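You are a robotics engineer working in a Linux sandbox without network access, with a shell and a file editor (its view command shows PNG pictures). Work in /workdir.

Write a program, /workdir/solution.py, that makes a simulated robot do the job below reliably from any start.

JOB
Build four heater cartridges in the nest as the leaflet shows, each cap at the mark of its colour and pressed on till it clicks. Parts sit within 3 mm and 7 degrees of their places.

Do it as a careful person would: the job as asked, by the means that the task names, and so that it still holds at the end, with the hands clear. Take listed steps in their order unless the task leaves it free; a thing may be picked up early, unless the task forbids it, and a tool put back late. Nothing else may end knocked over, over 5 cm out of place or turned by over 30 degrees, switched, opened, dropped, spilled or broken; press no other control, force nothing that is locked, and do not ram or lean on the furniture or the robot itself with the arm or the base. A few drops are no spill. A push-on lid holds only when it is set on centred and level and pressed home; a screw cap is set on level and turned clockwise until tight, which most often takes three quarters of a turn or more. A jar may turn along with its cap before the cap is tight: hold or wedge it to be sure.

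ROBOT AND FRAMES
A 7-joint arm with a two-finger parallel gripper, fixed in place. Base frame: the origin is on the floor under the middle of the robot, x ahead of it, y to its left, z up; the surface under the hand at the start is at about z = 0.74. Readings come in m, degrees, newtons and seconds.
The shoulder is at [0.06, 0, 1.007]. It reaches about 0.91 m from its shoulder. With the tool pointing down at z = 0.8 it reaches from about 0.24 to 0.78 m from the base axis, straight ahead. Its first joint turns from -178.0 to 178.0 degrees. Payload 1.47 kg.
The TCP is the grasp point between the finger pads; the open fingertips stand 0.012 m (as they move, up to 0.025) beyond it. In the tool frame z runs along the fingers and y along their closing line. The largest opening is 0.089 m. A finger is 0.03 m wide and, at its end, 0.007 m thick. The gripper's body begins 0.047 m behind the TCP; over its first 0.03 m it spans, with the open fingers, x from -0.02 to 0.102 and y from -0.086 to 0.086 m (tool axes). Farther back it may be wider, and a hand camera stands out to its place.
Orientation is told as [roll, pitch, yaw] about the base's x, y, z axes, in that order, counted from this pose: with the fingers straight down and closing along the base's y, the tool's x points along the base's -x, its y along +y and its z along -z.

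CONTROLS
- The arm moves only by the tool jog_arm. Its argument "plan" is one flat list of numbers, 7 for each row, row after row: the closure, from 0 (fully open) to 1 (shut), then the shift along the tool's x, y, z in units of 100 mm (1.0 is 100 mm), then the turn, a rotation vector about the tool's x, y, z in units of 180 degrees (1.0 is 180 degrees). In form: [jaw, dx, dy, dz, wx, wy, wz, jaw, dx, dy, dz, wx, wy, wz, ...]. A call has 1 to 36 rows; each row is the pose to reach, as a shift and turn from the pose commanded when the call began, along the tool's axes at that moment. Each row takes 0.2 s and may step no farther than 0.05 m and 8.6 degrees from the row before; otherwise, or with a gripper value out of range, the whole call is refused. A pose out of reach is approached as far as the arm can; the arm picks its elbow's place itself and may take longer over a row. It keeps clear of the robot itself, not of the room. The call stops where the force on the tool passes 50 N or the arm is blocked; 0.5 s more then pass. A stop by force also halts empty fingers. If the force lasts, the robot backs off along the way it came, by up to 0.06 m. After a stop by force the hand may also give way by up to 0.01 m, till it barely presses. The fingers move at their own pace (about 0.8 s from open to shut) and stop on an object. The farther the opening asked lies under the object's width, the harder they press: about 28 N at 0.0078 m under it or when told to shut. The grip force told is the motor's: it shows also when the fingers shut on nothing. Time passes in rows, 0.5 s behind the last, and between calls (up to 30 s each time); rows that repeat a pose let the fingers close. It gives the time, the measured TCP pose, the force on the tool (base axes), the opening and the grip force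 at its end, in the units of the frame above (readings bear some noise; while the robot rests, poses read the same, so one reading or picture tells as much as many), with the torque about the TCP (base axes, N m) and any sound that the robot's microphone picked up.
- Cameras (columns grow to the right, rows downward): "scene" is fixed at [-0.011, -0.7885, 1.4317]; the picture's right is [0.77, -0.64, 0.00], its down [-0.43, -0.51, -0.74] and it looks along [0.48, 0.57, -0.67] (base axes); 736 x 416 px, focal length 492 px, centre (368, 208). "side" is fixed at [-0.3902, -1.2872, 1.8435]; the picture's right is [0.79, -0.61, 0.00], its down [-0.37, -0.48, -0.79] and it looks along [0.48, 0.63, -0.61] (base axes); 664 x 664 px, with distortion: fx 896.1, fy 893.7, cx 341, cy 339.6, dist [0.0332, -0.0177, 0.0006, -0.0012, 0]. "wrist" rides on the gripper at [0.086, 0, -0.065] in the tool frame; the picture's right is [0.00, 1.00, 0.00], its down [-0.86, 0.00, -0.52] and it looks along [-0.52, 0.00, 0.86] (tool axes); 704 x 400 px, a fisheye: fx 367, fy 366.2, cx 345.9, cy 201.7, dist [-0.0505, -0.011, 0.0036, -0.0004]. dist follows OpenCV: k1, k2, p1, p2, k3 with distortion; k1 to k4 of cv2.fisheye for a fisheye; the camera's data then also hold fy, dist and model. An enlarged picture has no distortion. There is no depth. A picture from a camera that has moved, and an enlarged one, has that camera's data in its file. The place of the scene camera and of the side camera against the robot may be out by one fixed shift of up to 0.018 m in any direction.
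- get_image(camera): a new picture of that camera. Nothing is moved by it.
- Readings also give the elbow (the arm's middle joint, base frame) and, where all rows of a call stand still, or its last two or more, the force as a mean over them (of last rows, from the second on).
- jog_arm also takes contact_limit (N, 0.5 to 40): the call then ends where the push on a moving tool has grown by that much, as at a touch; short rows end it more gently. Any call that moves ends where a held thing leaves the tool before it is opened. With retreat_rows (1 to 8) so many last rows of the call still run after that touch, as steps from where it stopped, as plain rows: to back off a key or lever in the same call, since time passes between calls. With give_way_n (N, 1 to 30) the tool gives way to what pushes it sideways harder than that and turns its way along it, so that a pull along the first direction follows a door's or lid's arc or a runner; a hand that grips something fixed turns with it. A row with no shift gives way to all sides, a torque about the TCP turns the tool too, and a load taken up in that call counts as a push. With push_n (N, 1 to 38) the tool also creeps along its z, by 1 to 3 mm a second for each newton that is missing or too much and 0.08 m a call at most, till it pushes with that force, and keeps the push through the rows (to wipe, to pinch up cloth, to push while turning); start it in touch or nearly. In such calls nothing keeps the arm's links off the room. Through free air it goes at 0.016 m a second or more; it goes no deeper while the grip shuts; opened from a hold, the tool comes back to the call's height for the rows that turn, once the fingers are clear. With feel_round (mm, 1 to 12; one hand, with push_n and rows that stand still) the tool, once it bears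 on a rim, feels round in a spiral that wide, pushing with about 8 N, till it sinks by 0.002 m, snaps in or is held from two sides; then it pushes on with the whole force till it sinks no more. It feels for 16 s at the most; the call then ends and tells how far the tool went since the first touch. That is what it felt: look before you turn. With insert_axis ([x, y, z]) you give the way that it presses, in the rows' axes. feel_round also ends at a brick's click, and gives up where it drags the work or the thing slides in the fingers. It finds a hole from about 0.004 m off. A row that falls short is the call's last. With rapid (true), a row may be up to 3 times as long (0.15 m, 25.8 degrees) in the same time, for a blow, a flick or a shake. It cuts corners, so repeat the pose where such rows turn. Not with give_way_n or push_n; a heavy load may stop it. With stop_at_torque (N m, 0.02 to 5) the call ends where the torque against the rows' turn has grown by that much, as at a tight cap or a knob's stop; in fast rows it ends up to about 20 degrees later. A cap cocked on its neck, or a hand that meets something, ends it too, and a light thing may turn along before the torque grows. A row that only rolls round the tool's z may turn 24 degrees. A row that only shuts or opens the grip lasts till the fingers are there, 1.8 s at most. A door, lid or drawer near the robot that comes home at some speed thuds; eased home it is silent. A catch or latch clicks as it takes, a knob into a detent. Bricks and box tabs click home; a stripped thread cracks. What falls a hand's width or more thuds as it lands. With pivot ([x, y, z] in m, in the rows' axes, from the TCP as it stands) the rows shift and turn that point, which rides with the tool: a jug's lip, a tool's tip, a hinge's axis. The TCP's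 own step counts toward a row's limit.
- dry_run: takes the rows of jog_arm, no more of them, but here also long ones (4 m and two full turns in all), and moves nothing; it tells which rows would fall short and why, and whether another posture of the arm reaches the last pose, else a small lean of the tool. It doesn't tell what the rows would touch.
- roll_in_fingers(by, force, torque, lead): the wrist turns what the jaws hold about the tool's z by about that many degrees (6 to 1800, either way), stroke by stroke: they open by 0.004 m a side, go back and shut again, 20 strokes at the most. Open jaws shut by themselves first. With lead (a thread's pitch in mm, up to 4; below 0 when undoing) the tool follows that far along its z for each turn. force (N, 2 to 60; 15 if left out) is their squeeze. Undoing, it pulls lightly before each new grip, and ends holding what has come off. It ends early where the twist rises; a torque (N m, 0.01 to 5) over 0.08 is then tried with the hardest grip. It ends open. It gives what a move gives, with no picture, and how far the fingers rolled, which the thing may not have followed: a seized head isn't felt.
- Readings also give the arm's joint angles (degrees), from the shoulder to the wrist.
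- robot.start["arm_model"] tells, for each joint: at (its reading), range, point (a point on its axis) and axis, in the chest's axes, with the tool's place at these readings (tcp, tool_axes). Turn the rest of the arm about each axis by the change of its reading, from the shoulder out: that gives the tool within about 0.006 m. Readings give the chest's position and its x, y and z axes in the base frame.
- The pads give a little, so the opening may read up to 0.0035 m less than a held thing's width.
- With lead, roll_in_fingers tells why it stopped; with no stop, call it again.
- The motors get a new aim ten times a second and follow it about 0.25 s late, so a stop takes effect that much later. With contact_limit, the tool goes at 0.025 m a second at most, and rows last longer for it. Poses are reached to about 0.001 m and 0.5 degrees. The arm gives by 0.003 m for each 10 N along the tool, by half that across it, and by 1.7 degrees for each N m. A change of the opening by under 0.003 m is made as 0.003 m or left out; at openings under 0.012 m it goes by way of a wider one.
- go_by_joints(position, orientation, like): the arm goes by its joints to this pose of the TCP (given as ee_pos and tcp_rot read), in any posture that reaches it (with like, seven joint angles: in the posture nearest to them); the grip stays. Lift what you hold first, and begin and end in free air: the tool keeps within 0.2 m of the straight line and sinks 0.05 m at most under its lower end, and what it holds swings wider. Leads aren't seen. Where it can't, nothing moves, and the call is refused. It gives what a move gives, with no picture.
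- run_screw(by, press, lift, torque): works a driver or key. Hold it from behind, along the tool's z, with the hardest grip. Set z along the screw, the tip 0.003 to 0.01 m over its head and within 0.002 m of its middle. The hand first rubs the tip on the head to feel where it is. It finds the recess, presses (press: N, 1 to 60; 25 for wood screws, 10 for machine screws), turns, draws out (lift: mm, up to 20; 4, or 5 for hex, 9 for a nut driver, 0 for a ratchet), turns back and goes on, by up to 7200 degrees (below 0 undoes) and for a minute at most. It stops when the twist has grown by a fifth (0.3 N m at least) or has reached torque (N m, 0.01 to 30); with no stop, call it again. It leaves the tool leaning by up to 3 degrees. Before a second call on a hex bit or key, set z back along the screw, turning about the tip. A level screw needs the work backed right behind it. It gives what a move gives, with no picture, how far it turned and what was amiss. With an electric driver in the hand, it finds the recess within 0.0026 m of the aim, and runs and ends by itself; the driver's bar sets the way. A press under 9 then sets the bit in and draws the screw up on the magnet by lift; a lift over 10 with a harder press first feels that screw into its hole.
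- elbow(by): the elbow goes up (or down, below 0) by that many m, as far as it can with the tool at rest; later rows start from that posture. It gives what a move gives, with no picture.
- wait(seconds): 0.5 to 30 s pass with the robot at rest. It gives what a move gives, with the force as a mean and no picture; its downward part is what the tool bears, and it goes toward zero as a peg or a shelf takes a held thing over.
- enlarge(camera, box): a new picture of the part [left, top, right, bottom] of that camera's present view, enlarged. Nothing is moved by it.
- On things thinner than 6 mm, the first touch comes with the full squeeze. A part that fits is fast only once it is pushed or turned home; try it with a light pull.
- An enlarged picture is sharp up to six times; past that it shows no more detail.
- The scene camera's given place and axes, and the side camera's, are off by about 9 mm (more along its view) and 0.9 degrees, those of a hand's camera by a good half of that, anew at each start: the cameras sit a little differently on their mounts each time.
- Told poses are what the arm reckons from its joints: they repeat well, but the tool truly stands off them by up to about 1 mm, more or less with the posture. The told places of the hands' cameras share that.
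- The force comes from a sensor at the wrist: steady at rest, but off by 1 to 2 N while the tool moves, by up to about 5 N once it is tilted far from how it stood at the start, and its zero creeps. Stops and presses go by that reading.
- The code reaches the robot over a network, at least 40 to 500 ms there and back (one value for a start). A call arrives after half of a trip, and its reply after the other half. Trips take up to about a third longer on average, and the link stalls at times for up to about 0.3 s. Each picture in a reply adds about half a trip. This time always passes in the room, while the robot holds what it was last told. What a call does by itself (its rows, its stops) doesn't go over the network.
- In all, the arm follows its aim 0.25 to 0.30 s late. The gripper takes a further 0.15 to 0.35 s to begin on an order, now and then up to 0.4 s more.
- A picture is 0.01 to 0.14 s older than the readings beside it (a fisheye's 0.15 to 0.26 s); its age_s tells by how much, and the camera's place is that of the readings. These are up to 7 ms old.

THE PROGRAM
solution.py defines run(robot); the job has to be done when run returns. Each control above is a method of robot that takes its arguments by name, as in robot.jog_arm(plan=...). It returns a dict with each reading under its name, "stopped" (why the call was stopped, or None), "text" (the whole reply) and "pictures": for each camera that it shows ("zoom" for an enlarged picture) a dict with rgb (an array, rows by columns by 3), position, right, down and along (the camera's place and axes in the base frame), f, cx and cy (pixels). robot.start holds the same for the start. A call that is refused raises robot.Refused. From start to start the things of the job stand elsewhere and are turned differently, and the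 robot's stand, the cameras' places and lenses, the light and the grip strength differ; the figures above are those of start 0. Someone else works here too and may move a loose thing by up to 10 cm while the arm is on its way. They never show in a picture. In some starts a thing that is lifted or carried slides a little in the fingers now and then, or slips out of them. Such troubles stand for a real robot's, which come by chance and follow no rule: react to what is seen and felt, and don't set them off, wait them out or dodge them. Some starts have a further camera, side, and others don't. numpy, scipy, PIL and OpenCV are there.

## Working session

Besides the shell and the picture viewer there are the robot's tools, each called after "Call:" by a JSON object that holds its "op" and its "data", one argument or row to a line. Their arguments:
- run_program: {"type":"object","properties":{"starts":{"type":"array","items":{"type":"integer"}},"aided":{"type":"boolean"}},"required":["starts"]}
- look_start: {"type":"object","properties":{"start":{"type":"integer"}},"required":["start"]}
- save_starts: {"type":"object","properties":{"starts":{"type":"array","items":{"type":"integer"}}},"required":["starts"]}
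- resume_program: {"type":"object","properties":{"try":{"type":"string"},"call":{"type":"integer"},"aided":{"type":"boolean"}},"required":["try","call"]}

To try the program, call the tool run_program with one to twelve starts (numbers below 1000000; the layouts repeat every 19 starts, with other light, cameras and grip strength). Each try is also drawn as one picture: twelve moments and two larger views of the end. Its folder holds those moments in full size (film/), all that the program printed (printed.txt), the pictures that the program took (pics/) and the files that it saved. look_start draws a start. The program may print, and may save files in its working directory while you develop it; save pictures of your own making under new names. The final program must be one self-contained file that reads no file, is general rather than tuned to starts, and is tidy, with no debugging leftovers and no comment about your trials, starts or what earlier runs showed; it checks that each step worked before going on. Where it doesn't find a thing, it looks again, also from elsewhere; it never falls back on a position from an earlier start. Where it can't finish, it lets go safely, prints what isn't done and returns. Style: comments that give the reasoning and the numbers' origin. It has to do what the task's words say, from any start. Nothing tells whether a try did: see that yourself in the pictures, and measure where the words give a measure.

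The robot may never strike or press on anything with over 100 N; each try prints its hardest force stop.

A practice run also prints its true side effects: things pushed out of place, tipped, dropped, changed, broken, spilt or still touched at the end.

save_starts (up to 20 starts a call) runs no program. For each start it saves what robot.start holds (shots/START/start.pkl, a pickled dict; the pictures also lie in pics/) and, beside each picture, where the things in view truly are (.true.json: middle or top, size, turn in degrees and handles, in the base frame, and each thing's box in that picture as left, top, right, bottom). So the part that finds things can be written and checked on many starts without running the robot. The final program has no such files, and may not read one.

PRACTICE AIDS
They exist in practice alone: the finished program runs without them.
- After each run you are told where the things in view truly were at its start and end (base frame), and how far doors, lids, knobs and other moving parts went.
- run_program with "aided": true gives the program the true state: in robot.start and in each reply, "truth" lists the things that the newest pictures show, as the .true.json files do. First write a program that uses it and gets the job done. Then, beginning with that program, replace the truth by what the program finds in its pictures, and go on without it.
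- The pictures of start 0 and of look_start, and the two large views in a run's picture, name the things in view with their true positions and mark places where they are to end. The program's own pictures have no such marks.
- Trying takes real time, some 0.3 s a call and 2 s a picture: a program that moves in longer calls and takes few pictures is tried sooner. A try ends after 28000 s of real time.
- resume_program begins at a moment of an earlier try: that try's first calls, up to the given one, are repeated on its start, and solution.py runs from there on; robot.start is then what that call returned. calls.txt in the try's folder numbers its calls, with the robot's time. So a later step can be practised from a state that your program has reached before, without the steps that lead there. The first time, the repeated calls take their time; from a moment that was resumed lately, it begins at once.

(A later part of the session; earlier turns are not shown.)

```bash
cd /workdir && cat dev/p3_view.py dev/p4_nest.py
```

```text
# ---------------------------------------------------------------------------
# Pictures, and the fit of a part's outline to their edges
# ---------------------------------------------------------------------------
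# The wrist camera's axes in the tool frame, as the task tells them (columns: right, down, along).
CAMERA_AXES = np.array([[0, 1, 0], [-0.8557, 0, -0.5176], [-0.5176, 0, 0.8557]]).T


class View:
    """A wrist picture, with the camera's place corrected by the calibration."""

    def __init__(self, picture, mount, mount_error, gap):
        """mount is the camera's told place in the tool frame; mount_error the shift and turn to its true one."""
        self.picture, self.rgb, self.gap = picture, picture["rgb"], gap
        told = np.array([picture["right"], picture["down"], picture["along"]]).T
        self.tool_R = Rotation.from_matrix(told @ CAMERA_AXES.T).as_matrix()
        self.tool_p = picture["position"] - self.tool_R @ mount
        self.edge_maps = {}
        self.in_the_way = []        # parts that are known to hide what lies behind them
        self.correct(mount_error)

    def correct(self, mount_error):
        self.eye = self.picture["position"] + self.tool_R @ mount_error[:3]
        self.axes = self.tool_R @ Rotation.from_rotvec(mount_error[3:]).as_matrix() @ CAMERA_AXES

    def project(self, points):
        """Columns and rows of points, with pixel centres at whole numbers."""
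        pic = self.picture
        x, y, z = np.moveaxis((points - self.eye) @ self.axes, -1, 0)
        if pic.get("model") == "fisheye":
            r = np.hypot(x, y) + 1e-12
            t = np.arctan2(r, z)
            scale = t * np.polyval([*pic["dist"][::-1], 1], np.minimum(t, 1.3) ** 2) / r
        else:
            scale = 1 / np.maximum(z, 1e-3)
        return np.stack([pic["cx"] - 0.5 + pic["f"] * scale * x,
                         pic["cy"] - 0.5 + pic.get("fy", pic["f"]) * scale * y], -1)

    def pixels_per_m(self, point):
        across = unit_vector(np.cross(point - self.eye, self.axes[:, 1])) * MM
        return np.linalg.norm(self.project(point + across) - self.project(point)) / MM

    def sample(self, points, image=None):
        """The picture's values where the points (rows by columns by 3) show."""
        uv = self.project(points).astype(np.float32)
        return cv2.remap(self.rgb if image is None else image, uv[..., 0], uv[..., 1], cv2.INTER_LINEAR)

    def shows(self, points):
        """Whether points lie in the picture and are not behind a finger."""
        uv = self.project(points)
        rows, columns = self.rgb.shape[:2]
        seen = np.all((uv > 2) & (uv < [columns - 3, rows - 3]), axis=-1)
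        # The fisheye's image circle ends about 60 degrees off its axis.
        seen &= unit_vector(points - self.eye) @ self.axes[:, 2] > np.cos(np.radians(57))
        start = (self.eye - self.tool_p) @ self.tool_R
        ray = (points - self.eye) @ self.tool_R + 1e-12
        for low, high in finger_boxes(self.gap):
            a, b = (low - start) / ray, (high - start) / ray
            enter, leave = np.minimum(a, b).max(-1), np.maximum(a, b).min(-1)
            seen &= ~((enter < leave) & (enter < 1) & (leave > 0))
        return seen

    def edges(self, blur):
        """Edge directions as (cos, sin) of the doubled angle, spread over blur pixels, and whether
        an edge could show there at all, which it can't in burnt-out white. All in thousandths.

        Thinned edges count alike whatever their contrast, so that light and
        shadow don't matter; clutter of mixed directions sums to nothing.
        """
        if "thin" not in self.edge_maps:
            # The square root lifts what lies in the hand's shadow.
            image = cv2.GaussianBlur(np.sqrt(self.rgb.astype(np.float32) + 4), (0, 0), 1.0)
            gx, gy = (cv2.Sobel(image, cv2.CV_32F, *order) for order in ((1, 0), (0, 1)))
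            xx, yy, xy = (gx * gx).sum(2), (gy * gy).sum(2), (gx * gy).sum(2)
            direction = np.dstack([xx - yy, 2 * xy])
            strength = np.sqrt(np.linalg.norm(direction, axis=2))
            normal = 0.5 * np.arctan2(2 * xy, xx - yy)
            rows, columns = np.indices(strength.shape, np.float32)
            ridge = np.ones(strength.shape, bool)
            for side in (-1, 1):
                ridge &= strength >= cv2.remap(strength, columns + side * np.cos(normal),
                                               rows + side * np.sin(normal), cv2.INTER_LINEAR)
            grain = np.median(strength) + 0.02
            weight = ridge * np.clip((strength / grain - 2) / 4, 0, 1)
            self.edge_maps["thin"] = (unit_vector(direction) * weight[..., None]).astype(np.float32)
        step = max(0, round(2 * np.log2(blur)))
        if step not in self.edge_maps:
            sigma = 2 ** (step / 2)
            spread = cv2.GaussianBlur(self.edge_maps["thin"], (0, 0), sigma) * (2.5 * sigma)
            unburnt = (cv2.blur(self.rgb, (3, 3)).min(2) < 246).astype(np.uint8)
            unburnt = cv2.dilate(unburnt, np.ones((2 * round(sigma) + 1,) * 2))
            self.edge_maps[step] = (1000 * np.dstack([spread, unburnt])).astype(np.int16)
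        return self.edge_maps[step]

    def silhouette(self, parts, survey, margin):
        """The pixels of what these parts show over the ground, with a margin round it."""
        mask = np.zeros(self.rgb.shape[:2], np.uint8)
        for part in parts:
            circle = np.array([heading(a)[:2] for a in range(0, 360, 15)]) @ np.array(across(part.pose.axis))
            for point, radius in zip(*part.shape.spine(part.pose.p, part.pose.axis)):
                ahead = angle_between(point - self.eye, self.axes[:, 2]) < 65
                if ahead and point[2] > survey.heights[survey.cells(point)]:
                    cv2.fillConvexPoly(mask, self.project(point + (radius + margin) * circle).astype(np.int32), 1)
        return mask

    def leave_out(self, parts, survey):
        """Wipes out the edges of these parts, so that they can't pass for another's."""
        self.edges(1)
        self.edge_maps = {"thin": self.edge_maps["thin"] * (self.silhouette(parts, survey, 1.5 * MM) == 0)[..., None]}

    def busy(self):
        """How much edge there is round each pixel that does not run in one direction."""
        if "busy" not in self.edge_maps:
            self.edges(1)
            thin = self.edge_maps["thin"]
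            self.edge_maps["busy"] = (cv2.GaussianBlur(np.linalg.norm(thin, axis=2), (0, 0), 8)
                                      - np.linalg.norm(cv2.GaussianBlur(thin, (0, 0), 8), axis=2))
        return self.edge_maps["busy"]


class Outline:
    """The edges that a shape shows in one view when it is near a given pose."""

    def __init__(self, shape, view, p, axis, spacing):
        self.view, self.least_shown = view, 500 if shape.white else 1000
        frame = self.frames(p[None], axis[None])[0]
        eye = frame @ (view.eye - p) / MM + [0, 0, shape.mark]
        points, tangents = [], []
        for place, radius in shape.rings:
            a = np.linspace(0, 2 * np.pi, max(12, int(2 * np.pi * radius * MM / spacing)), endpoint=False)
            points.append(np.c_[radius * np.cos(a), radius * np.sin(a), 0 * a + place])
            tangents.append(np.c_[-np.sin(a), np.cos(a), 0 * a])
        for low, high, radius in shape.barrels:
            if eye[0] > 1.5 * radius:
                cos = radius / eye[0]
                length = (high - low) * MM * eye[0] / np.linalg.norm(eye - [0, 0, high])
                s = np.linspace(low, high, int(length / spacing) + 3)[1:-1]
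                for sin in (np.sqrt(1 - cos ** 2), -np.sqrt(1 - cos ** 2)):
                    points.append(np.c_[0 * s + radius * cos, 0 * s + radius * sin, s])
                    tangents.append(np.tile(UP, (len(s), 1)))
        points, tangents = np.vstack(points), np.vstack(tangents)
        open_to_view = ~self.hidden(shape, points, eye)
        jaws = frame @ view.tool_R[:, 1]
        squash = np.eye(3) - (1 - shape.squash) * np.outer(jaws, jaws)
        local = (points[open_to_view] - [0, 0, shape.mark]) * MM @ squash
        world = p + local @ frame
        seen = view.shows(world)
        for other in view.in_the_way:
            axes = self.frames(other.pose.p[None], other.pose.axis[None])[0]
            seen &= ~self.hidden(other.shape, *((spot - other.pose.p) @ axes.T / MM + [0, 0, other.shape.mark]
                                                for spot in (world, view.eye)))
        self.share = seen.mean() if seen.size else 0
        self.local = local[seen]
        along = view.project(world[seen] + 0.1 * MM * tangents[open_to_view][seen] @ squash @ frame) \
            - view.project(world[seen])
        doubled = 2 * np.arctan2(along[:, 1], along[:, 0]) + np.pi
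        self.normals = np.c_[np.cos(doubled), np.sin(doubled)].astype(np.float32)
        self.weights = np.ones(len(doubled), np.float32)
        self.scale = view.pixels_per_m(p)

    @staticmethod
    def hidden(shape, points, eye):
        """Whether a shape's barrels stand between these points and the eye, all in mm in its frame."""
        ray = eye - points
        ray[:, 2] += 1e-9
        nearest = -(points[:, :2] * ray[:, :2]).sum(1) / ((ray[:, :2] ** 2).sum(1) + 1e-9)
        hidden = np.zeros(len(points), bool)
        for low, high, radius in shape.barrels:
            # Shrunk a little, so that a barrel doesn't hide the edges on its own skin.
            ends = (np.array([[low + 0.5], [high - 0.5]]) - points[:, 2]) / ray[:, 2]
            first, last = np.maximum(ends.min(0), 0), ends.max(0)
            t = np.array([np.clip(nearest, first, np.maximum(first, last)), first, last])
            off_axis = np.linalg.norm(points[:, :2] + t[..., None] * ray[:, :2], axis=2)
            hidden |= (first < last) & (off_axis[0] < radius - 0.2) & (off_axis.max(0) >= shape.hollow)
        return hidden

    def frames(self, p, axis):
        """Rows: toward the eye, sideways, along the axis."""
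        side = unit_vector(np.cross(axis, self.view.eye - p + 1e-9))
        return np.stack(np.broadcast_arrays(np.cross(side, axis), side, axis), 1)

    def balance(self):
        """Gives less weight to the outline's main direction, so that straight clutter doesn't pass for it."""
        main = self.normals.mean(0) if len(self.normals) else np.zeros(2)
        self.weights = 1 - self.normals @ unit_vector(main) * min(1.3 * np.linalg.norm(main), 0.75)
        return self

    def match(self, p, axis, blur):
        """For each pose, the share of the outline that lies on an edge running its way.
        Up to half of a white part's outline is excused where the picture is burnt out."""
        if self.share < 0.25:
            return np.zeros(len(p))
        points = p[:, None] + self.local @ self.frames(p, axis)
        cos, sin, unburnt = np.moveaxis(self.view.sample(points, self.view.edges(blur * self.scale)), -1, 0)
        hits = np.clip(cos * self.normals[:, 0] + sin * self.normals[:, 1], -300, 1000)
        return hits @ self.weights / np.maximum(unburnt @ self.weights, self.least_shown * self.weights.sum())


@dataclass
class Pose:
    """Where a part's mark is, which way its top points, and how well that fits."""
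    p: np.ndarray
    axis: np.ndarray
    fit: float = 0.0

    def end_for_end(self, shape):
        return Pose(self.p - 2 * shape.to_middle * self.axis, -self.axis, self.fit)


def refine(shape, views, pose, shifts, tips=(), reach=1.5 * MM):
    """The best pose near this one, free to shift along and to tip toward the given directions.

    A random search that narrows from reach down to the picture's sharpness.
    """
    random = np.random.default_rng(0)
    p, axis = pose.p, pose.axis
    lever = max(shape.below / 2, shape.radius)
    moves = np.array([np.r_[d, 0, 0, 0] for d in shifts] + [np.r_[0, 0, 0, d] / lever for d in tips])
    spread = np.eye(len(moves)) * reach ** 2
    finest = max(0.12 * MM, 0.7 / views[0].pixels_per_m(p))
    for blur in np.geomspace(max(reach / 2, finest), finest, 2 + int(np.log2(max(reach / finest / 3, 1)))):
        outlines = [Outline(shape, view, p, axis, max(2 * blur, 0.8 * MM)) for view in views]
        for _ in range(4):
            draws = random.multivariate_normal(np.zeros(len(moves)), spread, 60 * len(moves))
            draws[0] = 0
            steps = draws @ moves
            ps, axes = p + steps[:, :3], unit_vector(axis + steps[:, 3:])
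            scores = np.mean([outline.match(ps, axes, blur) for outline in outlines], axis=0)
            best = np.argsort(-scores)[:len(draws) // 10]
            p, axis = ps[best[:4]].mean(0), unit_vector(axes[best[:4]].mean(0))
            spread = 0.3 * spread + 0.7 * (draws[best].T @ draws[best]) / len(best) \
                + np.eye(len(moves)) * (blur / 8) ** 2
    fits = [outline.match(p[None], axis[None], 0.2 * MM)[0] for outline in outlines]
    return Pose(p, axis, float(np.mean(fits)))


def search(shape, views, guesses, shifts, reach, step=1.0 * MM, keep=3):
    """The few best poses on a grid of shifts round each guess, for refine to start from."""
    ticks = np.arange(-int(reach / step), int(reach / step) + 1) * step
    grid = np.stack(np.meshgrid(*[ticks] * len(shifts)), -1).reshape(-1, len(shifts))
    grid = grid[np.linalg.norm(grid, axis=1) <= reach * 1.01] @ np.array(shifts)
    found = []
    for guess in guesses:
        outlines = [Outline(shape, view, guess.p, guess.axis, max(1.2 * step, 2 * MM)).balance() for view in views]
        scores = np.mean([outline.match(guess.p + grid, guess.axis[None], 0.6 * step) for outline in outlines], 0)
        for _ in range(keep):
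            i = np.argmax(scores)
            found.append(Pose(guess.p + grid[i], guess.axis, scores[i]))
            scores[np.linalg.norm(grid - grid[i], axis=1) < 2.5 * step] = -1
    return sorted(found, key=lambda pose: -pose.fit)[:keep]


def across(axis):
    """Two directions square to the axis, the first of them level."""
    level = unit_vector(np.cross(axis, UP)) if abs(axis[2]) < 0.999 else X
    return level, np.cross(axis, level)


def best_fit(shape, views, starts, shifts=(X, Y, UP), tipping=True, reach=1.5 * MM):
    return max((refine(shape, views, start, shifts, across(start.axis) if tipping else (), reach)
                for start in starts), key=lambda pose: pose.fit)


def any_pose(shape, views, middle):
    """The best pose with the shape's middle near this point, whichever way it points. Each view
    is searched alone, as that needs no height; the other then tells how far along the sight it is."""
    step, starts = max(shape.radius / 5, 2 * MM), []
    # A pose that shows few edges is easily matched, so each range of elevations gets its own trials.
    for rises in ((-90, -75, -60), (-45, -30, -15), (0, 15, 30, 45), (60, 75), (90,)):
        axes = [heading(a, rise) for rise in rises for a in np.arange(0, 360, 14 / (np.cos(np.radians(rise)) + 0.01))]
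        guesses = [Pose(middle + shape.to_middle * axis, axis) for axis in axes]
        found = [search(shape, views, [rough], [unit_vector(view.eye - rough.p)], 50 * MM, 2 * MM, keep=1)[0]
                 for view in views for rough in search(shape, [view], guesses, (X, Y), 11 * step, step, keep=4)]
        starts += sorted(found, key=lambda pose: -pose.fit)[:3]
    return best_fit(shape, views, starts, reach=4 * MM)


# ---------------------------------------------------------------------------
# The nest's colour marks, and the calibration of the camera on them
# ---------------------------------------------------------------------------
class Nest:
    """The nest, from the middle of its row of bores: back leads away from the robot, along to the right."""

    def __init__(self, middle, back, colours):
        self.middle, self.back, self.along = middle, back, np.cross(back, UP)
        self.bench = middle[2] - NEST_HEIGHT
        self.bores = {colour: middle + (i - 1.5) * PITCH * self.along for i, colour in enumerate(colours)}
        self.marks = {colour: bore - BORE_BEHIND_MARK * back + MARK_RISE * UP
                      for colour, bore in self.bores.items()}

    def point(self, along, back, height):
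        return at_height(self.middle + along * self.along + back * self.back, self.bench + height)


def level_grid(centre, along, half_sizes, cell):
    """Points on a level rectangle: columns run along the given direction, rows to its left."""
    u, v = (np.arange(-half, half, cell) for half in half_sizes)
    return centre + u[None, :, None] * along + v[:, None, None] * np.cross(UP, along)


def hue_distance(hue, colour):
    return np.abs((hue.astype(int) - HUES[colour] + 90) % 180 - 90)


def colour_patches(view, grid, colour):
    """The middles of patches that have this colour and a mark's size."""
    cell = np.linalg.norm(grid[0, 1] - grid[0, 0])
    image = view.sample(grid)
    hue, saturation, _ = cv2.split(cv2.cvtColor(cv2.GaussianBlur(image, (0, 0), 1), cv2.COLOR_RGB2HSV))
    found = []
    # Exposure decides how saturated a mark looks, so several levels are tried.
    for level in (140, 110, 80, 55):
        mask = (hue_distance(hue, colour) < 20) & (saturation > level)
        count, labels, stats, _ = cv2.connectedComponentsWithStats(mask.astype(np.uint8))
        for i in np.flatnonzero(np.abs(stats[:, 4] * cell ** 2 / MARK_AREA - 1) < 0.35):
            patch = labels == i
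            sides = np.sqrt(12 * np.linalg.eigvalsh(np.cov(grid[patch][:, :2].T)))
            middle = grid[patch].mean(0)
            if (np.all(np.abs(sides - MARK_SIDES) < 4.5 * MM) and view.shows(grid[patch]).all()
                    and all(apart(middle, other) > 10 * MM for other in found)):
                found.append(middle)
    return found


def find_nest(view):
    """The nest, roughly, if the view shows the four marks in a row at the bores' pitch."""
    grid = level_grid(at_height(view.eye, BENCH + NEST_HEIGHT), X, (0.45, 0.45), 1 * MM)
    patches = [colour_patches(view, grid, colour) for colour in HUES]
    for four in itertools.product(*patches):
        marks, middle = dict(zip(HUES, four)), np.mean(four, axis=0)
        back = unit_vector(np.cross(UP, np.linalg.svd(four - middle)[2][0]))
        back *= np.sign(back @ middle)
        colours = sorted(marks, key=lambda colour: marks[colour] @ np.cross(back, UP))
        nest = Nest(middle + BORE_BEHIND_MARK * back, back, colours)
        if all(apart(marks[colour], nest.marks[colour]) < 7 * MM for colour in marks):
            return nest
    return None


def mark_pixel(view, guess, along, colour):
    """Where a mark's middle is in the picture, to a fraction of a pixel."""
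    near = colour_patches(view, level_grid(guess, along, (50 * MM, 40 * MM), 0.5 * MM), colour)
    if not near:
        return None
    grid = level_grid(near[0], along, MARK_SIDES[::-1] / 2 + 4 * MM, 0.25 * MM)
    image = view.sample(grid).astype(float)
    chroma = image - image.mean(2, keepdims=True)
    inside = np.median(chroma[32:-32, 32:-32], axis=(0, 1))
    around = np.median(np.r_[chroma[0], chroma[-1], chroma[:, 0], chroma[:, -1]], axis=0)
    share = (chroma - around) @ (inside - around) / np.sum((inside - around) ** 2)
    weight = np.clip(2 * share - 0.5, 0, 1)[..., None]
    return view.project((grid * weight).sum((0, 1)) / weight.sum())


def calibrate(views, nest):
    """The camera's mount error and the nest's place that agree best with the marks in all views."""
    mount_error = np.zeros(6)
    for _ in range(3):
        seen = [(view, colour, mark_pixel(view, place, nest.along, colour))
                for view in views for colour, place in nest.marks.items()]
        seen = [sighting for sighting in seen if sighting[2] is not None]
        if len(seen) < 24:
            raise Trouble("the nest's marks show in too few pictures to calibrate the camera")

        def misses(x):
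            for view in views:
                view.correct(x[:6])
            marks = Nest(x[6:9], heading(np.degrees(x[9])), list(nest.marks)).marks
            return np.concatenate([view.project(marks[colour]) - pixel for view, colour, pixel in seen])

        start = np.r_[mount_error, nest.middle, np.radians(azimuth(nest.back))]
        x = least_squares(misses, start, loss="soft_l1", f_scale=0.4, x_scale=MM).x
        scatter = np.median(np.abs(misses(x)))
        mount_error, nest = x[:6], Nest(x[6:9], heading(np.degrees(x[9])), list(nest.marks))
    if scatter > 1.0:
        raise Trouble(f"the camera's calibration leaves {scatter:.1f} pixels of scatter")
    return mount_error, nest
```

```bash
cd /workdir && cat dev/p5_bench.py
```

```text
# ---------------------------------------------------------------------------
# The bench as seen from above: what stands how high, and where the parts lie
# ---------------------------------------------------------------------------
CELL = 2 * MM
HEIGHT_DOUBT = 12 * MM      # 2 mm of error in each of two views whose sights meet at 20 degrees


def disc(radius):
    size = 2 * round(radius / CELL) + 1
    return cv2.getStructuringElement(cv2.MORPH_ELLIPSE, (size, size))


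def tidy(mask, operation, radius):
    return cv2.morphologyEx(mask.astype(np.uint8), operation, disc(radius)) > 0


def log_colours(view):
    return np.log(cv2.GaussianBlur(view.rgb, (0, 0), 1).astype(np.float32) + 8)


def surface_kinds(view, mat_colour):
    """For each pixel: bench mat, blue tray, dark grey, pale. Colours count against
    the mat's, which takes out the light's strength and cast."""
    red, green, blue = np.moveaxis(log_colours(view) - mat_colour, -1, 0)
    tray = (blue - green > 0.25) | ((blue > 0.42) & (red - blue < 0.12))
    mat = (np.abs(red - green + 0.06) < 0.22) & (np.abs(blue - green) < 0.12) & (green < 0.4) & (green > -0.8)
    grey = ~mat & (green < 0.05) & (red - blue < 0.45)
    pale = (red > 0.55) & (red - blue > 0.12) & (red - blue < 0.8)
    return np.dstack([tidy(mat, cv2.MORPH_OPEN, 2 * CELL), tray, grey, pale]).astype(np.float32)


def shows_from_above(view, points):
    return view.shows(points) & (unit_vector(view.eye - points)[..., 2] > 0.6)


def tray_outline(blue):
    """The convex outline of a tray's blue cells, cut to the smallest rectangle that leaves
    out only what is narrower than 50 mm: a blue cap beside it is no piece of the tray."""
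    cells, boxes = np.argwhere(blue)[:, ::-1], []
    for angle in range(90):
        inside, area = True, 1
        for place in (cells @ turn(UP, angle)[:2, :2]).T:
            strips = ((place - place.min()) / 2).astype(int)        # two cells wide
            wide = np.flatnonzero(np.bincount(strips) > 2 * 50 * MM / CELL)
            inside &= (strips >= wide.min(initial=strips.max())) & (strips <= wide.max(initial=0))
            area *= np.ptp(place[inside]) if inside.any() else np.inf
        boxes.append((area, inside))
    return cv2.convexHull(cells[min(boxes, key=lambda box: box[0])[1]].astype(np.int32))


class Survey:
    """A map of the bench round the nest, made from a few wide pictures."""

    def __init__(self, views, nest, first=None):
        """first is the survey of the bench before anything was touched."""
        self.views, self.nest, self.first = views, nest, first or self
        self.grid = level_grid(nest.point(0.04, 0.03, 0), nest.along, (0.62, 0.4), CELL)
        along, back = ((self.grid - nest.middle) @ direction for direction in (nest.along, nest.back))
        near = level_grid(nest.point(0, 0, 0), nest.along, (0.15, 0.15), 5 * MM)
        mat_colour = np.median(np.vstack([view.sample(near, log_colours(view))[view.shows(near)]
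                                          for view in views]), axis=0)
        self.layers = [np.dstack([surface_kinds(view, mat_colour), view.busy()]) for view in views]
        self.levels = {}
        mat, blue, grey, pale, _ = self.level(0)
        # What stands up hides the mat behind it in some views, so a few sights of it are enough.
        self.mat = mat > 0.12
        self.trays = np.zeros(mat.shape, np.uint8)
        for outline in cv2.findContours(tidy(blue > 0.55, cv2.MORPH_OPEN, 3 * MM).astype(np.uint8),
                                        cv2.RETR_EXTERNAL, cv2.CHAIN_APPROX_SIMPLE)[0]:
            if cv2.contourArea(cv2.convexHull(outline)) * CELL ** 2 > 0.015:
                filled = cv2.fillPoly(np.zeros_like(self.trays), [outline], 1)
                cv2.fillConvexPoly(self.trays, tray_outline(filled), 1)
        self.trays = self.trays > 0
        # Anything wider than a part: the floor before the bench, a dark bar as high as
        # the nest, and behind them the cardboard boxes and the pale leaflet.
        others = tidy(~self.mat & ~self.trays, cv2.MORPH_OPEN, 12 * MM)
        if first:
            # What has turned up since is a stray part, unless it covers twice as much as a lying shell.
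            new = ndimage.label(tidy(others & ~first.others, cv2.MORPH_OPEN, 4 * MM))[0]
            others &= first.others | (new > 0) & (np.bincount(new.ravel())[new] * CELL ** 2 > 0.004)
        self.others = others
        self.floor = others & (back < -0.1)
        self.tall = tidy(others & (back > 0.07) & (grey < 0.5), cv2.MORPH_OPEN, 12 * MM)
        self.tall = ndimage.binary_fill_holes(tidy(self.tall, cv2.MORPH_CLOSE, 20 * MM))
        # The leaflet leans back: 0.26 m up within 0.08 m.
        leaflet = cv2.dilate(np.minimum(0.02 + 3.3 * CELL * np.cumsum(self.tall, 0), 0.27), np.ones((1, 21)))
        in_nest = (np.abs(along) < NEST_HALF_LENGTH) & (back > NEST_FRONT) & (back < NEST_BACK)
        bar = tidy(others & (grey > 0.5), cv2.MORPH_OPEN, 12 * MM)
        bar = cv2.dilate(bar.astype(np.uint8), np.ones((9, 9))) & ~self.mat & ~self.trays & ~self.floor
        mostly_pale = ndimage.uniform_filter(self.tall * (pale - 0.6), 41) > 0
        tabs = (np.abs(along) < NEST_HALF_LENGTH + 22 * MM) & (np.abs(back + 6 * MM) < 14 * MM)
        self.heights = np.full(mat.shape, nest.bench, np.float32)
        for place, height in ((tabs, NEST_TABS), (self.trays, TRAY_RIM),
                              (tidy(self.trays, cv2.MORPH_ERODE, 20 * MM), TRAY_FLOOR),
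                              (in_nest | (bar > 0), NEST_HEIGHT), (self.tall, BOX_HEIGHT),
                              (self.tall & mostly_pale, leaflet)):
            self.heights[place] = (nest.bench + height * place)[place]

    def level(self, height):
        """The share of the views that show each kind of surface at this height, and how busy it is."""
        step = round(height / (6 * MM))
        if step not in self.levels:
            grid = (self.grid + step * 6 * MM * UP)[::2, ::2]
            total, count = 0, 1e-3
            for view, layers in zip(self.views, self.layers):
                shown = shows_from_above(view, grid)[..., None]
                total, count = total + shown * view.sample(grid, layers), count + shown
            rows, columns = np.indices(self.grid.shape[:2], np.float32) / 2
            self.levels[step] = np.moveaxis(cv2.remap((total / count).astype(np.float32), columns, rows,
                                                      cv2.INTER_LINEAR, borderMode=cv2.BORDER_REPLICATE), -1, 0)
        return self.levels[step]

    def cells(self, points):
        """Rows and columns of the map under these points."""
        offset = (points - self.grid[0, 0]) / CELL
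        return tuple(np.clip(np.rint(offset @ direction).astype(int), 0, size - 1)
                     for direction, size in zip((self.nest.back, self.nest.along), self.heights.shape))

    def room_over(self, floor, height):
        """Where a thing could be at this height over ground that is about as high as the floor."""
        lowest, highest = (extreme(self.heights, 13) - self.nest.bench
                           for extreme in (ndimage.minimum_filter, ndimage.maximum_filter))
        return ~self.tall & ~self.floor & (lowest < floor + height) & (highest > floor - TRAY_RIM)

    def newcomers(self, known):
        """Places where something but the known parts has turned up since the first survey,
        which had about the same views."""
        found, near = [], np.ones((3, 3))
        masks = [view.silhouette(known, self, 3 * MM) for view in self.views]
        for floor in (0, NEST_HEIGHT):
            grid, total, count = self.grid + (floor + 10 * MM) * UP, 0, 1e-3
            for view, earlier, layers, mask in zip(self.views, self.first.views, self.layers, masks):
                shown = shows_from_above(view, grid) & earlier.shows(grid) & (view.sample(grid, mask) == 0)
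                now, then = (each.sample(grid, log_colours(each)) for each in (view, earlier))
                then += np.median((now - then)[shown], axis=0)
                # Grain changes a colour by a few percent. Bare ground is where a part has gone.
                changed = np.maximum(now - cv2.dilate(then, near), cv2.erode(then, near) - now).max(2) > 0.15
                mat, blue, _, _, busy = np.moveaxis(view.sample(grid, layers), -1, 0)
                total, count = total + (shown & changed & ((mat + blue < 0.5) | (busy > 0.03))), count + shown
            share = ndimage.gaussian_filter(total / count, 5 * MM / CELL) * self.room_over(floor, 10 * MM)
            peaks = (share == ndimage.maximum_filter(share, 21)) & (share > 0.25) & (count > 2)
            found += zip(share[peaks], grid[peaks])
        return [spot for _, spot in sorted(found, key=lambda pair: -pair[0])]

    def spots(self, floor, height, upright):
        """Places over such a floor where edges of many directions meet in all views, as at a small part."""
        mat, blue, grey, _, busy = self.level(floor + height)
        room = self.room_over(floor, height)
        if not upright:
            # A lying part takes many more trials, so only what differs from its ground is tried.
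            ground = mat + grey * (self.heights > self.nest.bench + 0.02) + blue * self.trays * (busy < 0.06)
            room &= tidy(ground < 0.45, cv2.MORPH_DILATE, 4 * MM)
        busy = busy * room
        return self.grid[(busy == ndimage.maximum_filter(busy, 13)) & (busy > 0.025)] + (floor + height) * UP

    def best_views(self, point):
        """The three nearest views that show all round the point."""
        around = point + 25 * MM * np.array([X, -X, Y, -Y])
        views = [view for view in self.views if view.shows(around).all()]
        return sorted(views, key=lambda view: np.linalg.norm(view.eye - point))[:3]

    def clearance(self, shape, pose, extreme):
        """How high a part in this pose is over the ground, whose steps are only known to 6 mm."""
        points, radii = shape.spine(pose.p, pose.axis)
        ground = extreme(np.where(self.floor, 0, self.heights), 7)[self.cells(points)]
        return (points[:, 2] - radii * np.linalg.norm(pose.axis[:2]) - ground).min()

    def rests(self, shape, pose):
        """Whether a part in this pose would lie on something, neither in it nor in the air."""
        return (self.clearance(shape, pose, ndimage.minimum_filter) > -HEIGHT_DOUBT
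                and self.clearance(shape, pose, ndimage.maximum_filter) < HEIGHT_DOUBT)

    def settled(self, shape, pose, doubt=HEIGHT_DOUBT):
        """The pose set down on the ground, if it is there for all that is known of its height."""
        drop = self.clearance(shape, pose, ndimage.minimum_filter)
        return replace(pose, p=pose.p - drop * UP) if abs(drop) < doubt else pose

    def find(self, shape, rises, floors, taken, least_fit):
        """The poses of a shape at about these elevations that the views agree on best."""
        rough = []
        for rise, floor in itertools.product(rises, floors):
            upright = abs(rise) == 90
            axes = [np.sign(rise) * UP] if upright else [heading(a, rise) for a in range(0, 360, 15)]
            for spot in self.spots(floor, shape.over_lowest(rise), upright):
                views = self.best_views(spot)
                if len(views) > 1 and not any(part.covers(spot) for part in taken):
                    guesses = [Pose(spot, axis) for axis in axes]
                    starts = search(shape, views[:2], guesses, (X, Y), 16 * MM, 2.5 * MM, keep=2 - upright)
                    rough += [(start, views, upright) for start in starts]
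        found, tried = [], []
        for start, views, upright in sorted(rough, key=lambda trial: -trial[0].fit):
            # At most three trials to a place, so that one thing doesn't use them all up.
            if len(tried) < 20 + 4 * len(rises) and sum(apart(start.p, p) < 20 * MM for p in tried) < 3:
                tried.append(start.p)
                pose = best_fit(shape, views, [start], tipping=not upright, reach=3 * MM)
                if pose.fit > least_fit and self.rests(shape, pose):
                    colour = cap_colour(views[0], pose) if shape is CAP else ""
                    found.append(Part(shape, self.settled(shape, pose), colour))
        distinct = []
        for part in sorted(found, key=lambda part: -part.pose.fit):
            if not any(other.covers(part.middle) for other in distinct + taken):
                distinct.append(part)
        return distinct

    def ready_parts(self, shape, taken):
        """Parts that lie as they were laid out. True ones fit by 0.4 to 0.8 in these wide views."""
        rises = (90, -90) if shape in (CAP, CONTACT) else [shape.rise]
        return self.find(shape, rises, [TRAY_FLOOR / 2], taken, 0.35)

    def suspects(self, shape, taken):
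        """What might be a part in any other pose: toppled, upside down, leaning or on the nest."""
        rises = (90, shape.toppled, *((-20, 25, 37, 48, 60) if shape is UNIT else (25, -90)))
        return self.find(shape, rises, (TRAY_FLOOR / 2, NEST_HEIGHT), taken, 0.2)

    def slim(self):
        """Frees the memory that only the search for parts needs."""
        self.layers = self.levels = None
        for view in self.views:
            view.edge_maps.clear()


@dataclass(eq=False)
class Part:
    shape: Shape
    pose: Pose
    colour: str = ""

    @property
    def middle(self):
        return self.pose.p - self.shape.to_middle * self.pose.axis

    @property
    def plumb(self):
        return abs(self.pose.axis[2]) > 0.99

    @property
    def upright(self):
        return self.plumb and self.pose.axis[2] > 0

    def covers(self, point):
        points, radii = self.shape.spine(self.pose.p, self.pose.axis)
        return bool(np.any(apart(points, point) < radii + 6 * MM))


def looks_open(view, pose):
    """Whether a shell shows its open end, whose inside is less than half as bright as its rim.
    In glare the rim can't get brighter than white, so a tenth less has to do."""
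    circle = np.array([heading(a)[:2] for a in range(0, 360, 5)]) @ np.array(across(pose.axis))
    inside, rim = (np.median(view.sample(points).mean(2)[view.shows(points)])
                   for points in (pose.p + np.reshape(radii, (-1, 1, 1)) * MM * circle for radii in ((3, 7, 11), 14)))
    print(f"    open? {inside:.0f} {rim:.0f}") #DEV
    return inside < 0.9 * rim


def cap_colour(view, pose):
    """By the hue of the cap's body, halfway between its hole and its edge as the camera sees it."""
    side = unit_vector(np.cross(pose.axis, view.eye - pose.p))
    points = np.array([[pose.p - depth * MM * pose.axis + aside * MM * side
                        for depth in (2, 4, 6) for aside in (-12, -11, -10, 10, 11, 12)]])
    colour = np.median(view.sample(points), axis=1, keepdims=True).astype(np.uint8)
    hue = cv2.cvtColor(colour, cv2.COLOR_RGB2HSV)[0, 0, 0]
    return min(HUES, key=lambda name: hue_distance(hue, name))
```

```bash
cd /workdir && cat dev/p6_plan.py
```

```text
# ---------------------------------------------------------------------------
# Choosing how to hold a part, and from where to take and to bring it
# ---------------------------------------------------------------------------
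RAKE_STROKE = 44 * MM       # frees a part by a finger's width and more


@lru_cache(maxsize=64)
def hand_points(gap):
    """Points on the fingers, and on the rest of the hand, in the tool frame.

    The fingers thicken from their 7 mm ends; knuckles, housing and camera follow the task's figures.
    Behind those the hand is round, 48 mm in radius as felt, with points close enough to notice a unit's wire.
    """
    tip = fingertip(gap)
    fingers = [(x, side * (gap / 2 + share * (7 * MM + back / 4)), tip - back)
               for x in np.linspace(-FINGER_HALF_WIDTH, FINGER_HALF_WIDTH, 7) for side in (-1, 1)
               for share, back in ((0, 0), (1, 0), (1, 0.012), (1, 0.025), (1, 0.04))]
    knuckles = 0.05 + 0.4 * gap
    slabs = (((-0.017, 0.017), gap / 2 + 0.03, tip - 0.055), ((-0.02, 0.02), knuckles, -0.045),
             ((0.02, 0.104), 0.045, -0.047), ((0.104, 0.104), 0.045, -0.085),
             ((-0.03, 0.03), 0.052, -0.085), ((-0.03, 0.03), 0.052, -0.11))
    body = [(x, y, z) for xs, half, z in slabs for x in np.linspace(*xs, 2 + int((xs[1] - xs[0]) / 0.02))
            for y in np.linspace(-half, half, 2 + int(half / 0.008))]
    wrist = [0.048 * heading(a) - back * UP for a in range(0, 360, 15)
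             for back in (*np.arange(0.08, 0.18, 0.012), 0.2, 0.24, 0.28)]
    return np.array(fingers), np.array(body + wrist)


class Room:
    """The survey's heights with the parts drawn in, to tell how crowded a pose of the hand is."""
    # (clearance, cost of having less): the fingers are set to a millimetre, the body is only known roughly.
    FINGER_MARGINS = ((2 * MM, np.inf), (4 * MM, 1.0), (6 * MM, 0.3))
    BODY_MARGINS = ((6 * MM, np.inf), (12 * MM, 1.0), (20 * MM, 0.4))

    def __init__(self, survey, parts):
        self.survey = survey
        tops = np.zeros_like(survey.heights)
        discs = [(point[2] + radius * np.linalg.norm(part.pose.axis[:2]), radius, *survey.cells(point))
                 for part in parts for point, radius in zip(*part.shape.spine(part.pose.p, part.pose.axis))]
        for top, radius, row, column in sorted(discs):
            cv2.circle(tops, (int(column), int(row)), round(radius / CELL), float(top), -1)
        self.heights = np.maximum(survey.heights, tops)
        self.ceiling = self.heights[~survey.tall].max()
        self.grown = {margin: cv2.dilate(self.heights, disc(margin))
                      for margin, _ in self.FINGER_MARGINS + self.BODY_MARGINS}

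    def crowding(self, points, margins):
        """A cost for each set of points (sets by points by 3)."""
        cells, cost = self.survey.cells(points), np.zeros(len(points))
        for margin, price in margins:
            # Heights are known better than outlines, so a little over half the margin does from above.
            cost[(points[..., 2] - 0.6 * margin < self.grown[margin][cells]).any(1)] += price
        return cost

    def hand_crowding(self, p, R, gap):
        return sum(self.crowding(p[:, None] + points @ R.transpose(0, 2, 1), margins)
                   for points, margins in zip(hand_points(gap), (self.FINGER_MARGINS, self.BODY_MARGINS)))

    def openness(self, shoulder):
        """For each place, how far the flat and empty ground round it goes; less where it is hard to reach."""
        survey = self.survey
        flat = cv2.morphologyEx(self.heights, cv2.MORPH_GRADIENT, np.ones((3, 3))) < 1 * MM
        flat &= (survey.mat | survey.trays) & (self.heights < survey.nest.bench + 2 * TRAY_FLOOR)
        return (np.minimum(CELL * ndimage.distance_transform_edt(flat), 0.08)
                - np.maximum(0, np.abs(apart(survey.grid, shoulder) - 0.48) - 0.06) / 3)

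    def free_spots(self, shoulder, count=4):
        """Places to lay a part down, the roomiest first."""
        grid, room, spots = self.survey.grid, self.openness(shoulder), []
        for _ in range(count):
            cell = np.unravel_index(np.argmax(room), room.shape)
            spots.append(at_height(grid[cell], self.heights[cell]))
            room[apart(grid, spots[-1]) < 0.07] -= 0.03
        return spots


class Passage:
    """How the hand, with what it holds, gets over the things on the bench."""

    def __init__(self, room, arm, load):
        self.room, self.arm = room, arm
        self.points = np.vstack([*hand_points(round(arm.gap, 3)), *load])

    def raised(self, ps, Rs, lift):
        """The places moved up till the whole hand is that far over all but the boxes and the leaflet."""
        return np.c_[ps[:, :2], np.maximum(ps[:, 2], self.room.ceiling + lift - (Rs[:, 2] @ self.points.T).min(1))]

    def ends(self, p, R, lift):
        return self.raised(np.array([self.arm.p, p]), np.array([self.arm.R, R]), lift)

    def clear(self, ps, Rs):
        """Whether the way is nowhere more crowded than at its ends."""
        costs = self.room.crowding(ps[:, None] + self.points @ Rs.transpose(0, 2, 1), Room.BODY_MARGINS)
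        return costs.max() <= max(costs[0], costs[-1])

    def swing(self, p, R):
        """The lowest safe way by the joints to over a pose: its start, its end and the posture there."""
        arm = self.arm
        for lift in (15 * MM, 40 * MM, 80 * MM, 120 * MM):
            start, end = self.ends(p, R, lift)
            (q,), (strain,), _ = arm.model.solve(end[None], R[None])
            ps, Rs = arm.joint_path(q)
            ps += np.linspace(start - arm.p, np.zeros(3), len(ps))
            # Where the wrist turns over, the hand strays farther from the even path.
            spare = 38 * MM if np.abs(q - arm.joints)[4:6].max() > 1 else 8 * MM
            if strain < np.inf and np.all(self.raised(ps, Rs, spare) == ps) and self.clear(ps, Rs):
                return start, end, q
        return None


@dataclass
class Hold:
    """A part's mark and axis in the tool frame, and the openings that go with that."""
    p: np.ndarray
    axis: np.ndarray
    width: float
    opening: float
    cost: float = 0.0
    usual: bool = False     # whether the part can go into its place from it

    @property
    def tilt(self):
        return np.degrees(np.arctan2(self.axis[0], -self.axis[2]))

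    def tool_poses(self, pose):
        """The tool's poses that have the part in this pose: all turns about its axis, fingers not upward."""
        frames = [np.column_stack([*across(axis), axis]) for axis in (pose.axis, self.axis)]
        R = frames[0] @ Rotation.from_euler("z", np.arange(0, 360, 10), degrees=True).as_matrix() @ frames[1].T
        R = R[R[:, 2, 2] < 0.1]
        return pose.p - R @ self.p, R

    def tool_pose_near(self, pose, R):
        """The tool's pose that has the part in this pose, turned as little as can be from R."""
        now = R @ self.axis
        R = turn(np.cross(now, pose.axis) + 1e-12, angle_between(now, pose.axis)) @ R
        return pose.p - R @ self.p, R


def rim_holds(shape, tilt, askew=0, grip=0, widest=8):
    """Holds across the axis, with the part's top tilted from the wrist toward the camera.

    Less deep, up to widest mm off the fingers' middle or less wide open costs more, but fits a tighter spot.
    """
    place, depth, width = np.array(shape.grips[grip]) * MM
    if (tilt or askew) and width < 2 * shape.radius - MM:
        return []       # the pads' corners would close on a wider piece
    axis = -heading(-tilt, askew)[[1, 2, 0]]
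    usual = not askew and not grip and widest <= 8 and (-35 < tilt < 95 if shape is UNIT else abs(tilt) < 25)
    holds = [Hold(np.array([aside * MM, 0, fingertip(width) - share * depth]) + (shape.below - place) * axis, axis,
                  width, width + play + 0.3 * abs(askew) * MM,
                  2 * (1 - share) + 0.06 * abs(aside) + 0.4 * (play < 10 * MM) + 0.05 * abs(askew), usual)
             for share in (1, 0.75, 0.5) for aside in sorted(range(-widest, widest + 1, 4), key=abs)
             for play in (12 * MM, 6 * MM)]
    # The gripper's body begins 47 mm behind the TCP.
    points, radii = shape.spine(holds[0].p, axis)
    return holds if (points[:, 2] - radii * abs(axis[0])).min() > -36 * MM else []


def face_holds(side):
    """A unit pinched by the two faces of its 8.7 mm disc, clear above the square shank's 6.4 mm
    corners. It serves beside a wall and at full stretch, but only to lay the unit elsewhere."""
    return [Hold(np.array([aside, 0, fingertip(8.7 * MM) + 7.5 * MM]), side * Y, 8.7 * MM, 19 * MM,
                 0.8 + 0.06 * abs(aside) / MM) for aside in np.array([0, -6, 6]) * MM]


def way_out(R):
    """Upward in the plane of the pads, so that the fingers slide off a part without pushing it."""
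    return unit_vector(UP - R[2, 1] * R[:, 1])


def seated_pose(shape, bore):
    return Pose(bore + shape.seat * MM * UP, UP)


def release_height(shape, hold, bore):
    """How low the mark can be brought: to its seat, or till the fingers are 1.5 mm over the shell's rim."""
    rim = bore[2] + (SHELL.seat * MM if shape in (WICK, UNIT) else 0)
    fingers = (hand_points(hold.width)[0] - hold.p) @ hold.axis
    return max(bore[2] + shape.seat * MM, rim + 1.5 * MM - fingers.min())


@dataclass
class Reach:
    """A pose of the tool with a hold, and what it costs in strain and crowding."""
    cost: float
    hold: Hold = None
    p: np.ndarray = None
    R: np.ndarray = None
    onward: np.ndarray = None       # for raking, the way that the hand goes from there


class Planner:
    """Finds the cheapest way to get a part from where it lies into its bore."""
    DETOUR = 3.0        # the cost of laying a part down and taking it anew

    def __init__(self, model, survey, parts, failures):
        self.model, self.parts, self.failures = model, parts, failures
        self.room = Room(survey, parts)

    def strain(self, p, R):
        """Of the worse of the pose and the one above it from which it is approached."""
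        above = np.maximum(self.room.ceiling + 0.06 - p[:, 2], 0.04)[:, None] * UP
        _, strain, wrist = self.model.solve(np.r_[p, p + above], np.r_[R, R])
        # The wrist is about 60 mm in radius and must pass over things as high as the nest.
        strain[wrist[:, 2] < self.room.survey.nest.bench + 0.11] = np.inf
        return strain.reshape(2, -1).max(0)

    def cheapest(self, groups):
        """The best of each group of reaches, once the arm's strain is counted in."""
        groups = [[reach for reach in group if reach.cost < np.inf] for group in groups]
        reaches = [reach for group in groups for reach in group]
        if reaches:
            strains = self.strain(np.array([r.p for r in reaches]), np.array([r.R for r in reaches]))
            for reach, strain in zip(reaches, strains):
                reach.cost += strain
        return [min(group, key=lambda reach: reach.cost, default=Reach(np.inf)) for group in groups]

    def priced(self, room, hold, p, R, costs):
        """These poses of the tool as reaches. Crowding and a lean of the hand add to their
        costs, and so does being within 20 mm and 25 degrees of a reach that has failed."""
        costs = costs + room.hand_crowding(p, R, hold.opening) + 2.5 * (1 + R[:, 2, 2]) ** 2
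        for failed in self.failures:
            costs = costs + 2 * ((apart(p, failed.p) < 20 * MM) & ((R * failed.R).sum((1, 2)) > 2.8))
        return [Reach(cost, hold, *tool) for cost, *tool in zip(costs, p, R)]

    def reaches(self, holds, pose):
        """For each turn of the tool about the part's axis, the hold of these that fits best."""
        table = [self.priced(self.room, hold, *hold.tool_poses(pose), hold.cost) for hold in holds]
        return [min(column, key=lambda reach: reach.cost) for column in zip(*table)]

    def insertions(self, shape, holds, bore):
        """For each hold, the best reach that brings the part into this bore."""
        room = Room(self.room.survey, [part for part in self.parts if apart(part.pose.p, bore) > 3 * MM])
        lowest = [Pose(at_height(bore, release_height(shape, hold, bore)), UP) for hold in holds]
        return self.cheapest(self.priced(room, replace(hold, opening=hold.width + 10 * MM), *hold.tool_poses(pose), 0)
                             for hold, pose in zip(holds, lowest))

    def picks(self, families, pose):
        return [pick for pick in self.cheapest(self.reaches(holds, pose) for holds in families) if pick.cost < np.inf]

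    def plan(self, part, bore):
        """How to take the part, if there is a way, and the reach that lays it down first if that is needed."""
        shape = part.shape
        if part.upright:
            plain, = self.cheapest([self.reaches(rim_holds(shape, 0), part.pose)])
            if plain.cost < self.DETOUR:
                return plain, None
        # No tilt is open that has the wrist lower than the part.
        rise = 90 - angle_between(part.pose.axis, UP)
        tilts = [tilt for tilt in range(-180, 180, 10) if abs(abs(tilt) - 90 + rise) < 80]
        ways = list(itertools.product(tilts, range(len(shape.grips))))
        picks = self.picks([rim_holds(shape, tilt, 0, grip) for tilt, grip in ways]
                           + ([face_holds(1), face_holds(-1)] if shape is UNIT else []), part.pose)
        # Friction holds a part that is taken with the pads' very edge or askew, well enough to lay it elsewhere.
        for askews in ((0,), (-12, 12), (-24, 24)):
            picks = picks or self.picks([rim_holds(shape, tilt, askew, grip, widest=12)
                                         for tilt, grip in ways for askew in askews], part.pose)
        # Only a unit goes in from lying. The rest are stood up, which also shows a shell's open end.
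        direct = [pick for pick in picks if pick.hold.usual and (shape is UNIT or rise > 45)]
        insertions = self.insertions(shape, [pick.hold for pick in direct], bore)
        options = [(pick.cost + insertion.cost, pick, None) for pick, insertion in zip(direct, insertions)]
        lies = None
        for pick in sorted(picks, key=lambda pick: pick.cost):
            if pick.cost + self.DETOUR + 1.5 < min((option[0] for option in options), default=np.inf):
                lies = lies or self.lies(shape)
                laying = self.laying(pick.hold, lies)
                options.append((pick.cost + laying.cost + self.DETOUR, pick, laying))
        return min((option for option in options if option[0] < np.inf), key=lambda option: option[0],
                   default=(np.inf, None, None))[1:]

    def lies(self, shape):
        """Ways to let a part go on a free spot: the spot, the part's pose and the cost of going on from there."""
        lies, directions = [], range(0, 360, 30)
        for spot in self.room.free_spots(self.model.shoulder):
            def resting(direction, rise):
                return Pose(spot + shape.over_lowest(rise) * UP, heading(direction, rise))

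            # Lying on its side a part is best taken with the fingers leaning 15 degrees toward its foot.
            lying = [resting(direction, shape.toppled) for direction in directions]
            holds = rim_holds(shape, 75 - shape.toppled, grip=len(shape.grips) - 1)[::4]
            onward = self.cheapest(self.reaches(holds, pose) for pose in lying)
            last_resort = 0 if shape is UNIT else 4 * self.DETOUR
            lies += [(spot, pose, reach.cost + last_resort) for pose, reach in zip(lying, onward)]
            if shape is not UNIT:
                onward, = self.cheapest([self.reaches(rim_holds(shape, 0)[::4], resting(0, 90))])
                lies.append((spot, resting(0, 90), onward.cost))
                # Let go aslant, it settles on its foot as long as its middle is over that.
                toppling = np.degrees(np.arctan2(shape.radius, shape.to_middle))
                lies += [(spot, resting(direction, 90 - share * toppling), onward.cost + 6 * share ** 2)
                         for direction in directions for share in (0.5, 0.75)]
        return lies

    def laying(self, hold, lies):
        """The reach that lets a held part go in the best of these ways, from 2 mm up."""
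        reaches = []
        for spot, pose, cost in lies:
            p, R = hold.tool_poses(pose)
            # Where the fingers' corners reach lower than the part, it has to drop a little.
            corners = p[:, 2] + (R[:, 2] @ hand_points(hold.opening)[0].T).min(1)
            drop = np.maximum(spot[2] + 2 * MM - corners, 0)
            reaches += self.priced(self.room, hold, p + (2 * MM + drop)[:, None] * UP, R,
                                   cost + np.where(drop < 18 * MM, 0.3 * drop / MM, np.inf))
        return self.cheapest([sorted(reaches, key=lambda reach: reach.cost)[:150]])[0]

    def raking(self, part):
        """The reach that has the low edge of the shut, leaning fingers over the back of a
        part, from where they can draw it into the open."""
        shape, axis, room = part.shape, part.pose.axis, self.room
        points, radii = shape.spine(part.pose.p, axis)
        points, radii = points[radii > 0.6 * shape.radius], radii[radii > 0.6 * shape.radius]
        middle, half_heights = points.mean(0), radii * np.linalg.norm(axis[:2])
        bottom, top = (points[:, 2] - half_heights).min(), (points[:, 2] + half_heights).max()
        openness, reaches = room.openness(self.model.shoulder), []
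        edge = Hold(np.array([-FINGER_HALF_WIDTH, 0, fingertip(0)]), UP, 0, 0)
        R = np.array([hand_facing(facing, lean) for facing in range(0, 360, 30) for lean in (25, 45, 65)])
        for way in map(heading, range(0, 360, 20)):
            path = room.survey.cells(points + np.linspace(0, RAKE_STROKE, 8)[:, None, None] * way)
            # A mean rise of 2 mm along the way costs as much as 20 mm less room at its end.
            rise = np.maximum(room.grown[6 * MM] + room.survey.floor - bottom, 0)[path].mean()
            cost = rise / (2 * MM) - openness[path][-1].mean() / (20 * MM) + np.abs(R[:, :, 1] @ way)
            back = ((middle - points) @ way + radii * np.linalg.norm(np.cross(way, axis))).max()
            # Behind the part is best. Under a higher wall the edge has to make do with its top.
            for behind, price in ((back + 3 * MM, 0), (back / 2, 2), (0, 3)):
                p = at_height(middle - behind * way, top + 8 * MM) - R @ edge.p
                costs = cost + price + room.hand_crowding(p + RAKE_STROKE * way, R, 0)
                reaches += [replace(reach, onward=way) for reach in self.priced(room, edge, p, R, costs)]
        reaches.sort(key=lambda reach: reach.cost)
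        return self.cheapest([reaches[:600]])[0], top + 8 * MM - bottom
```

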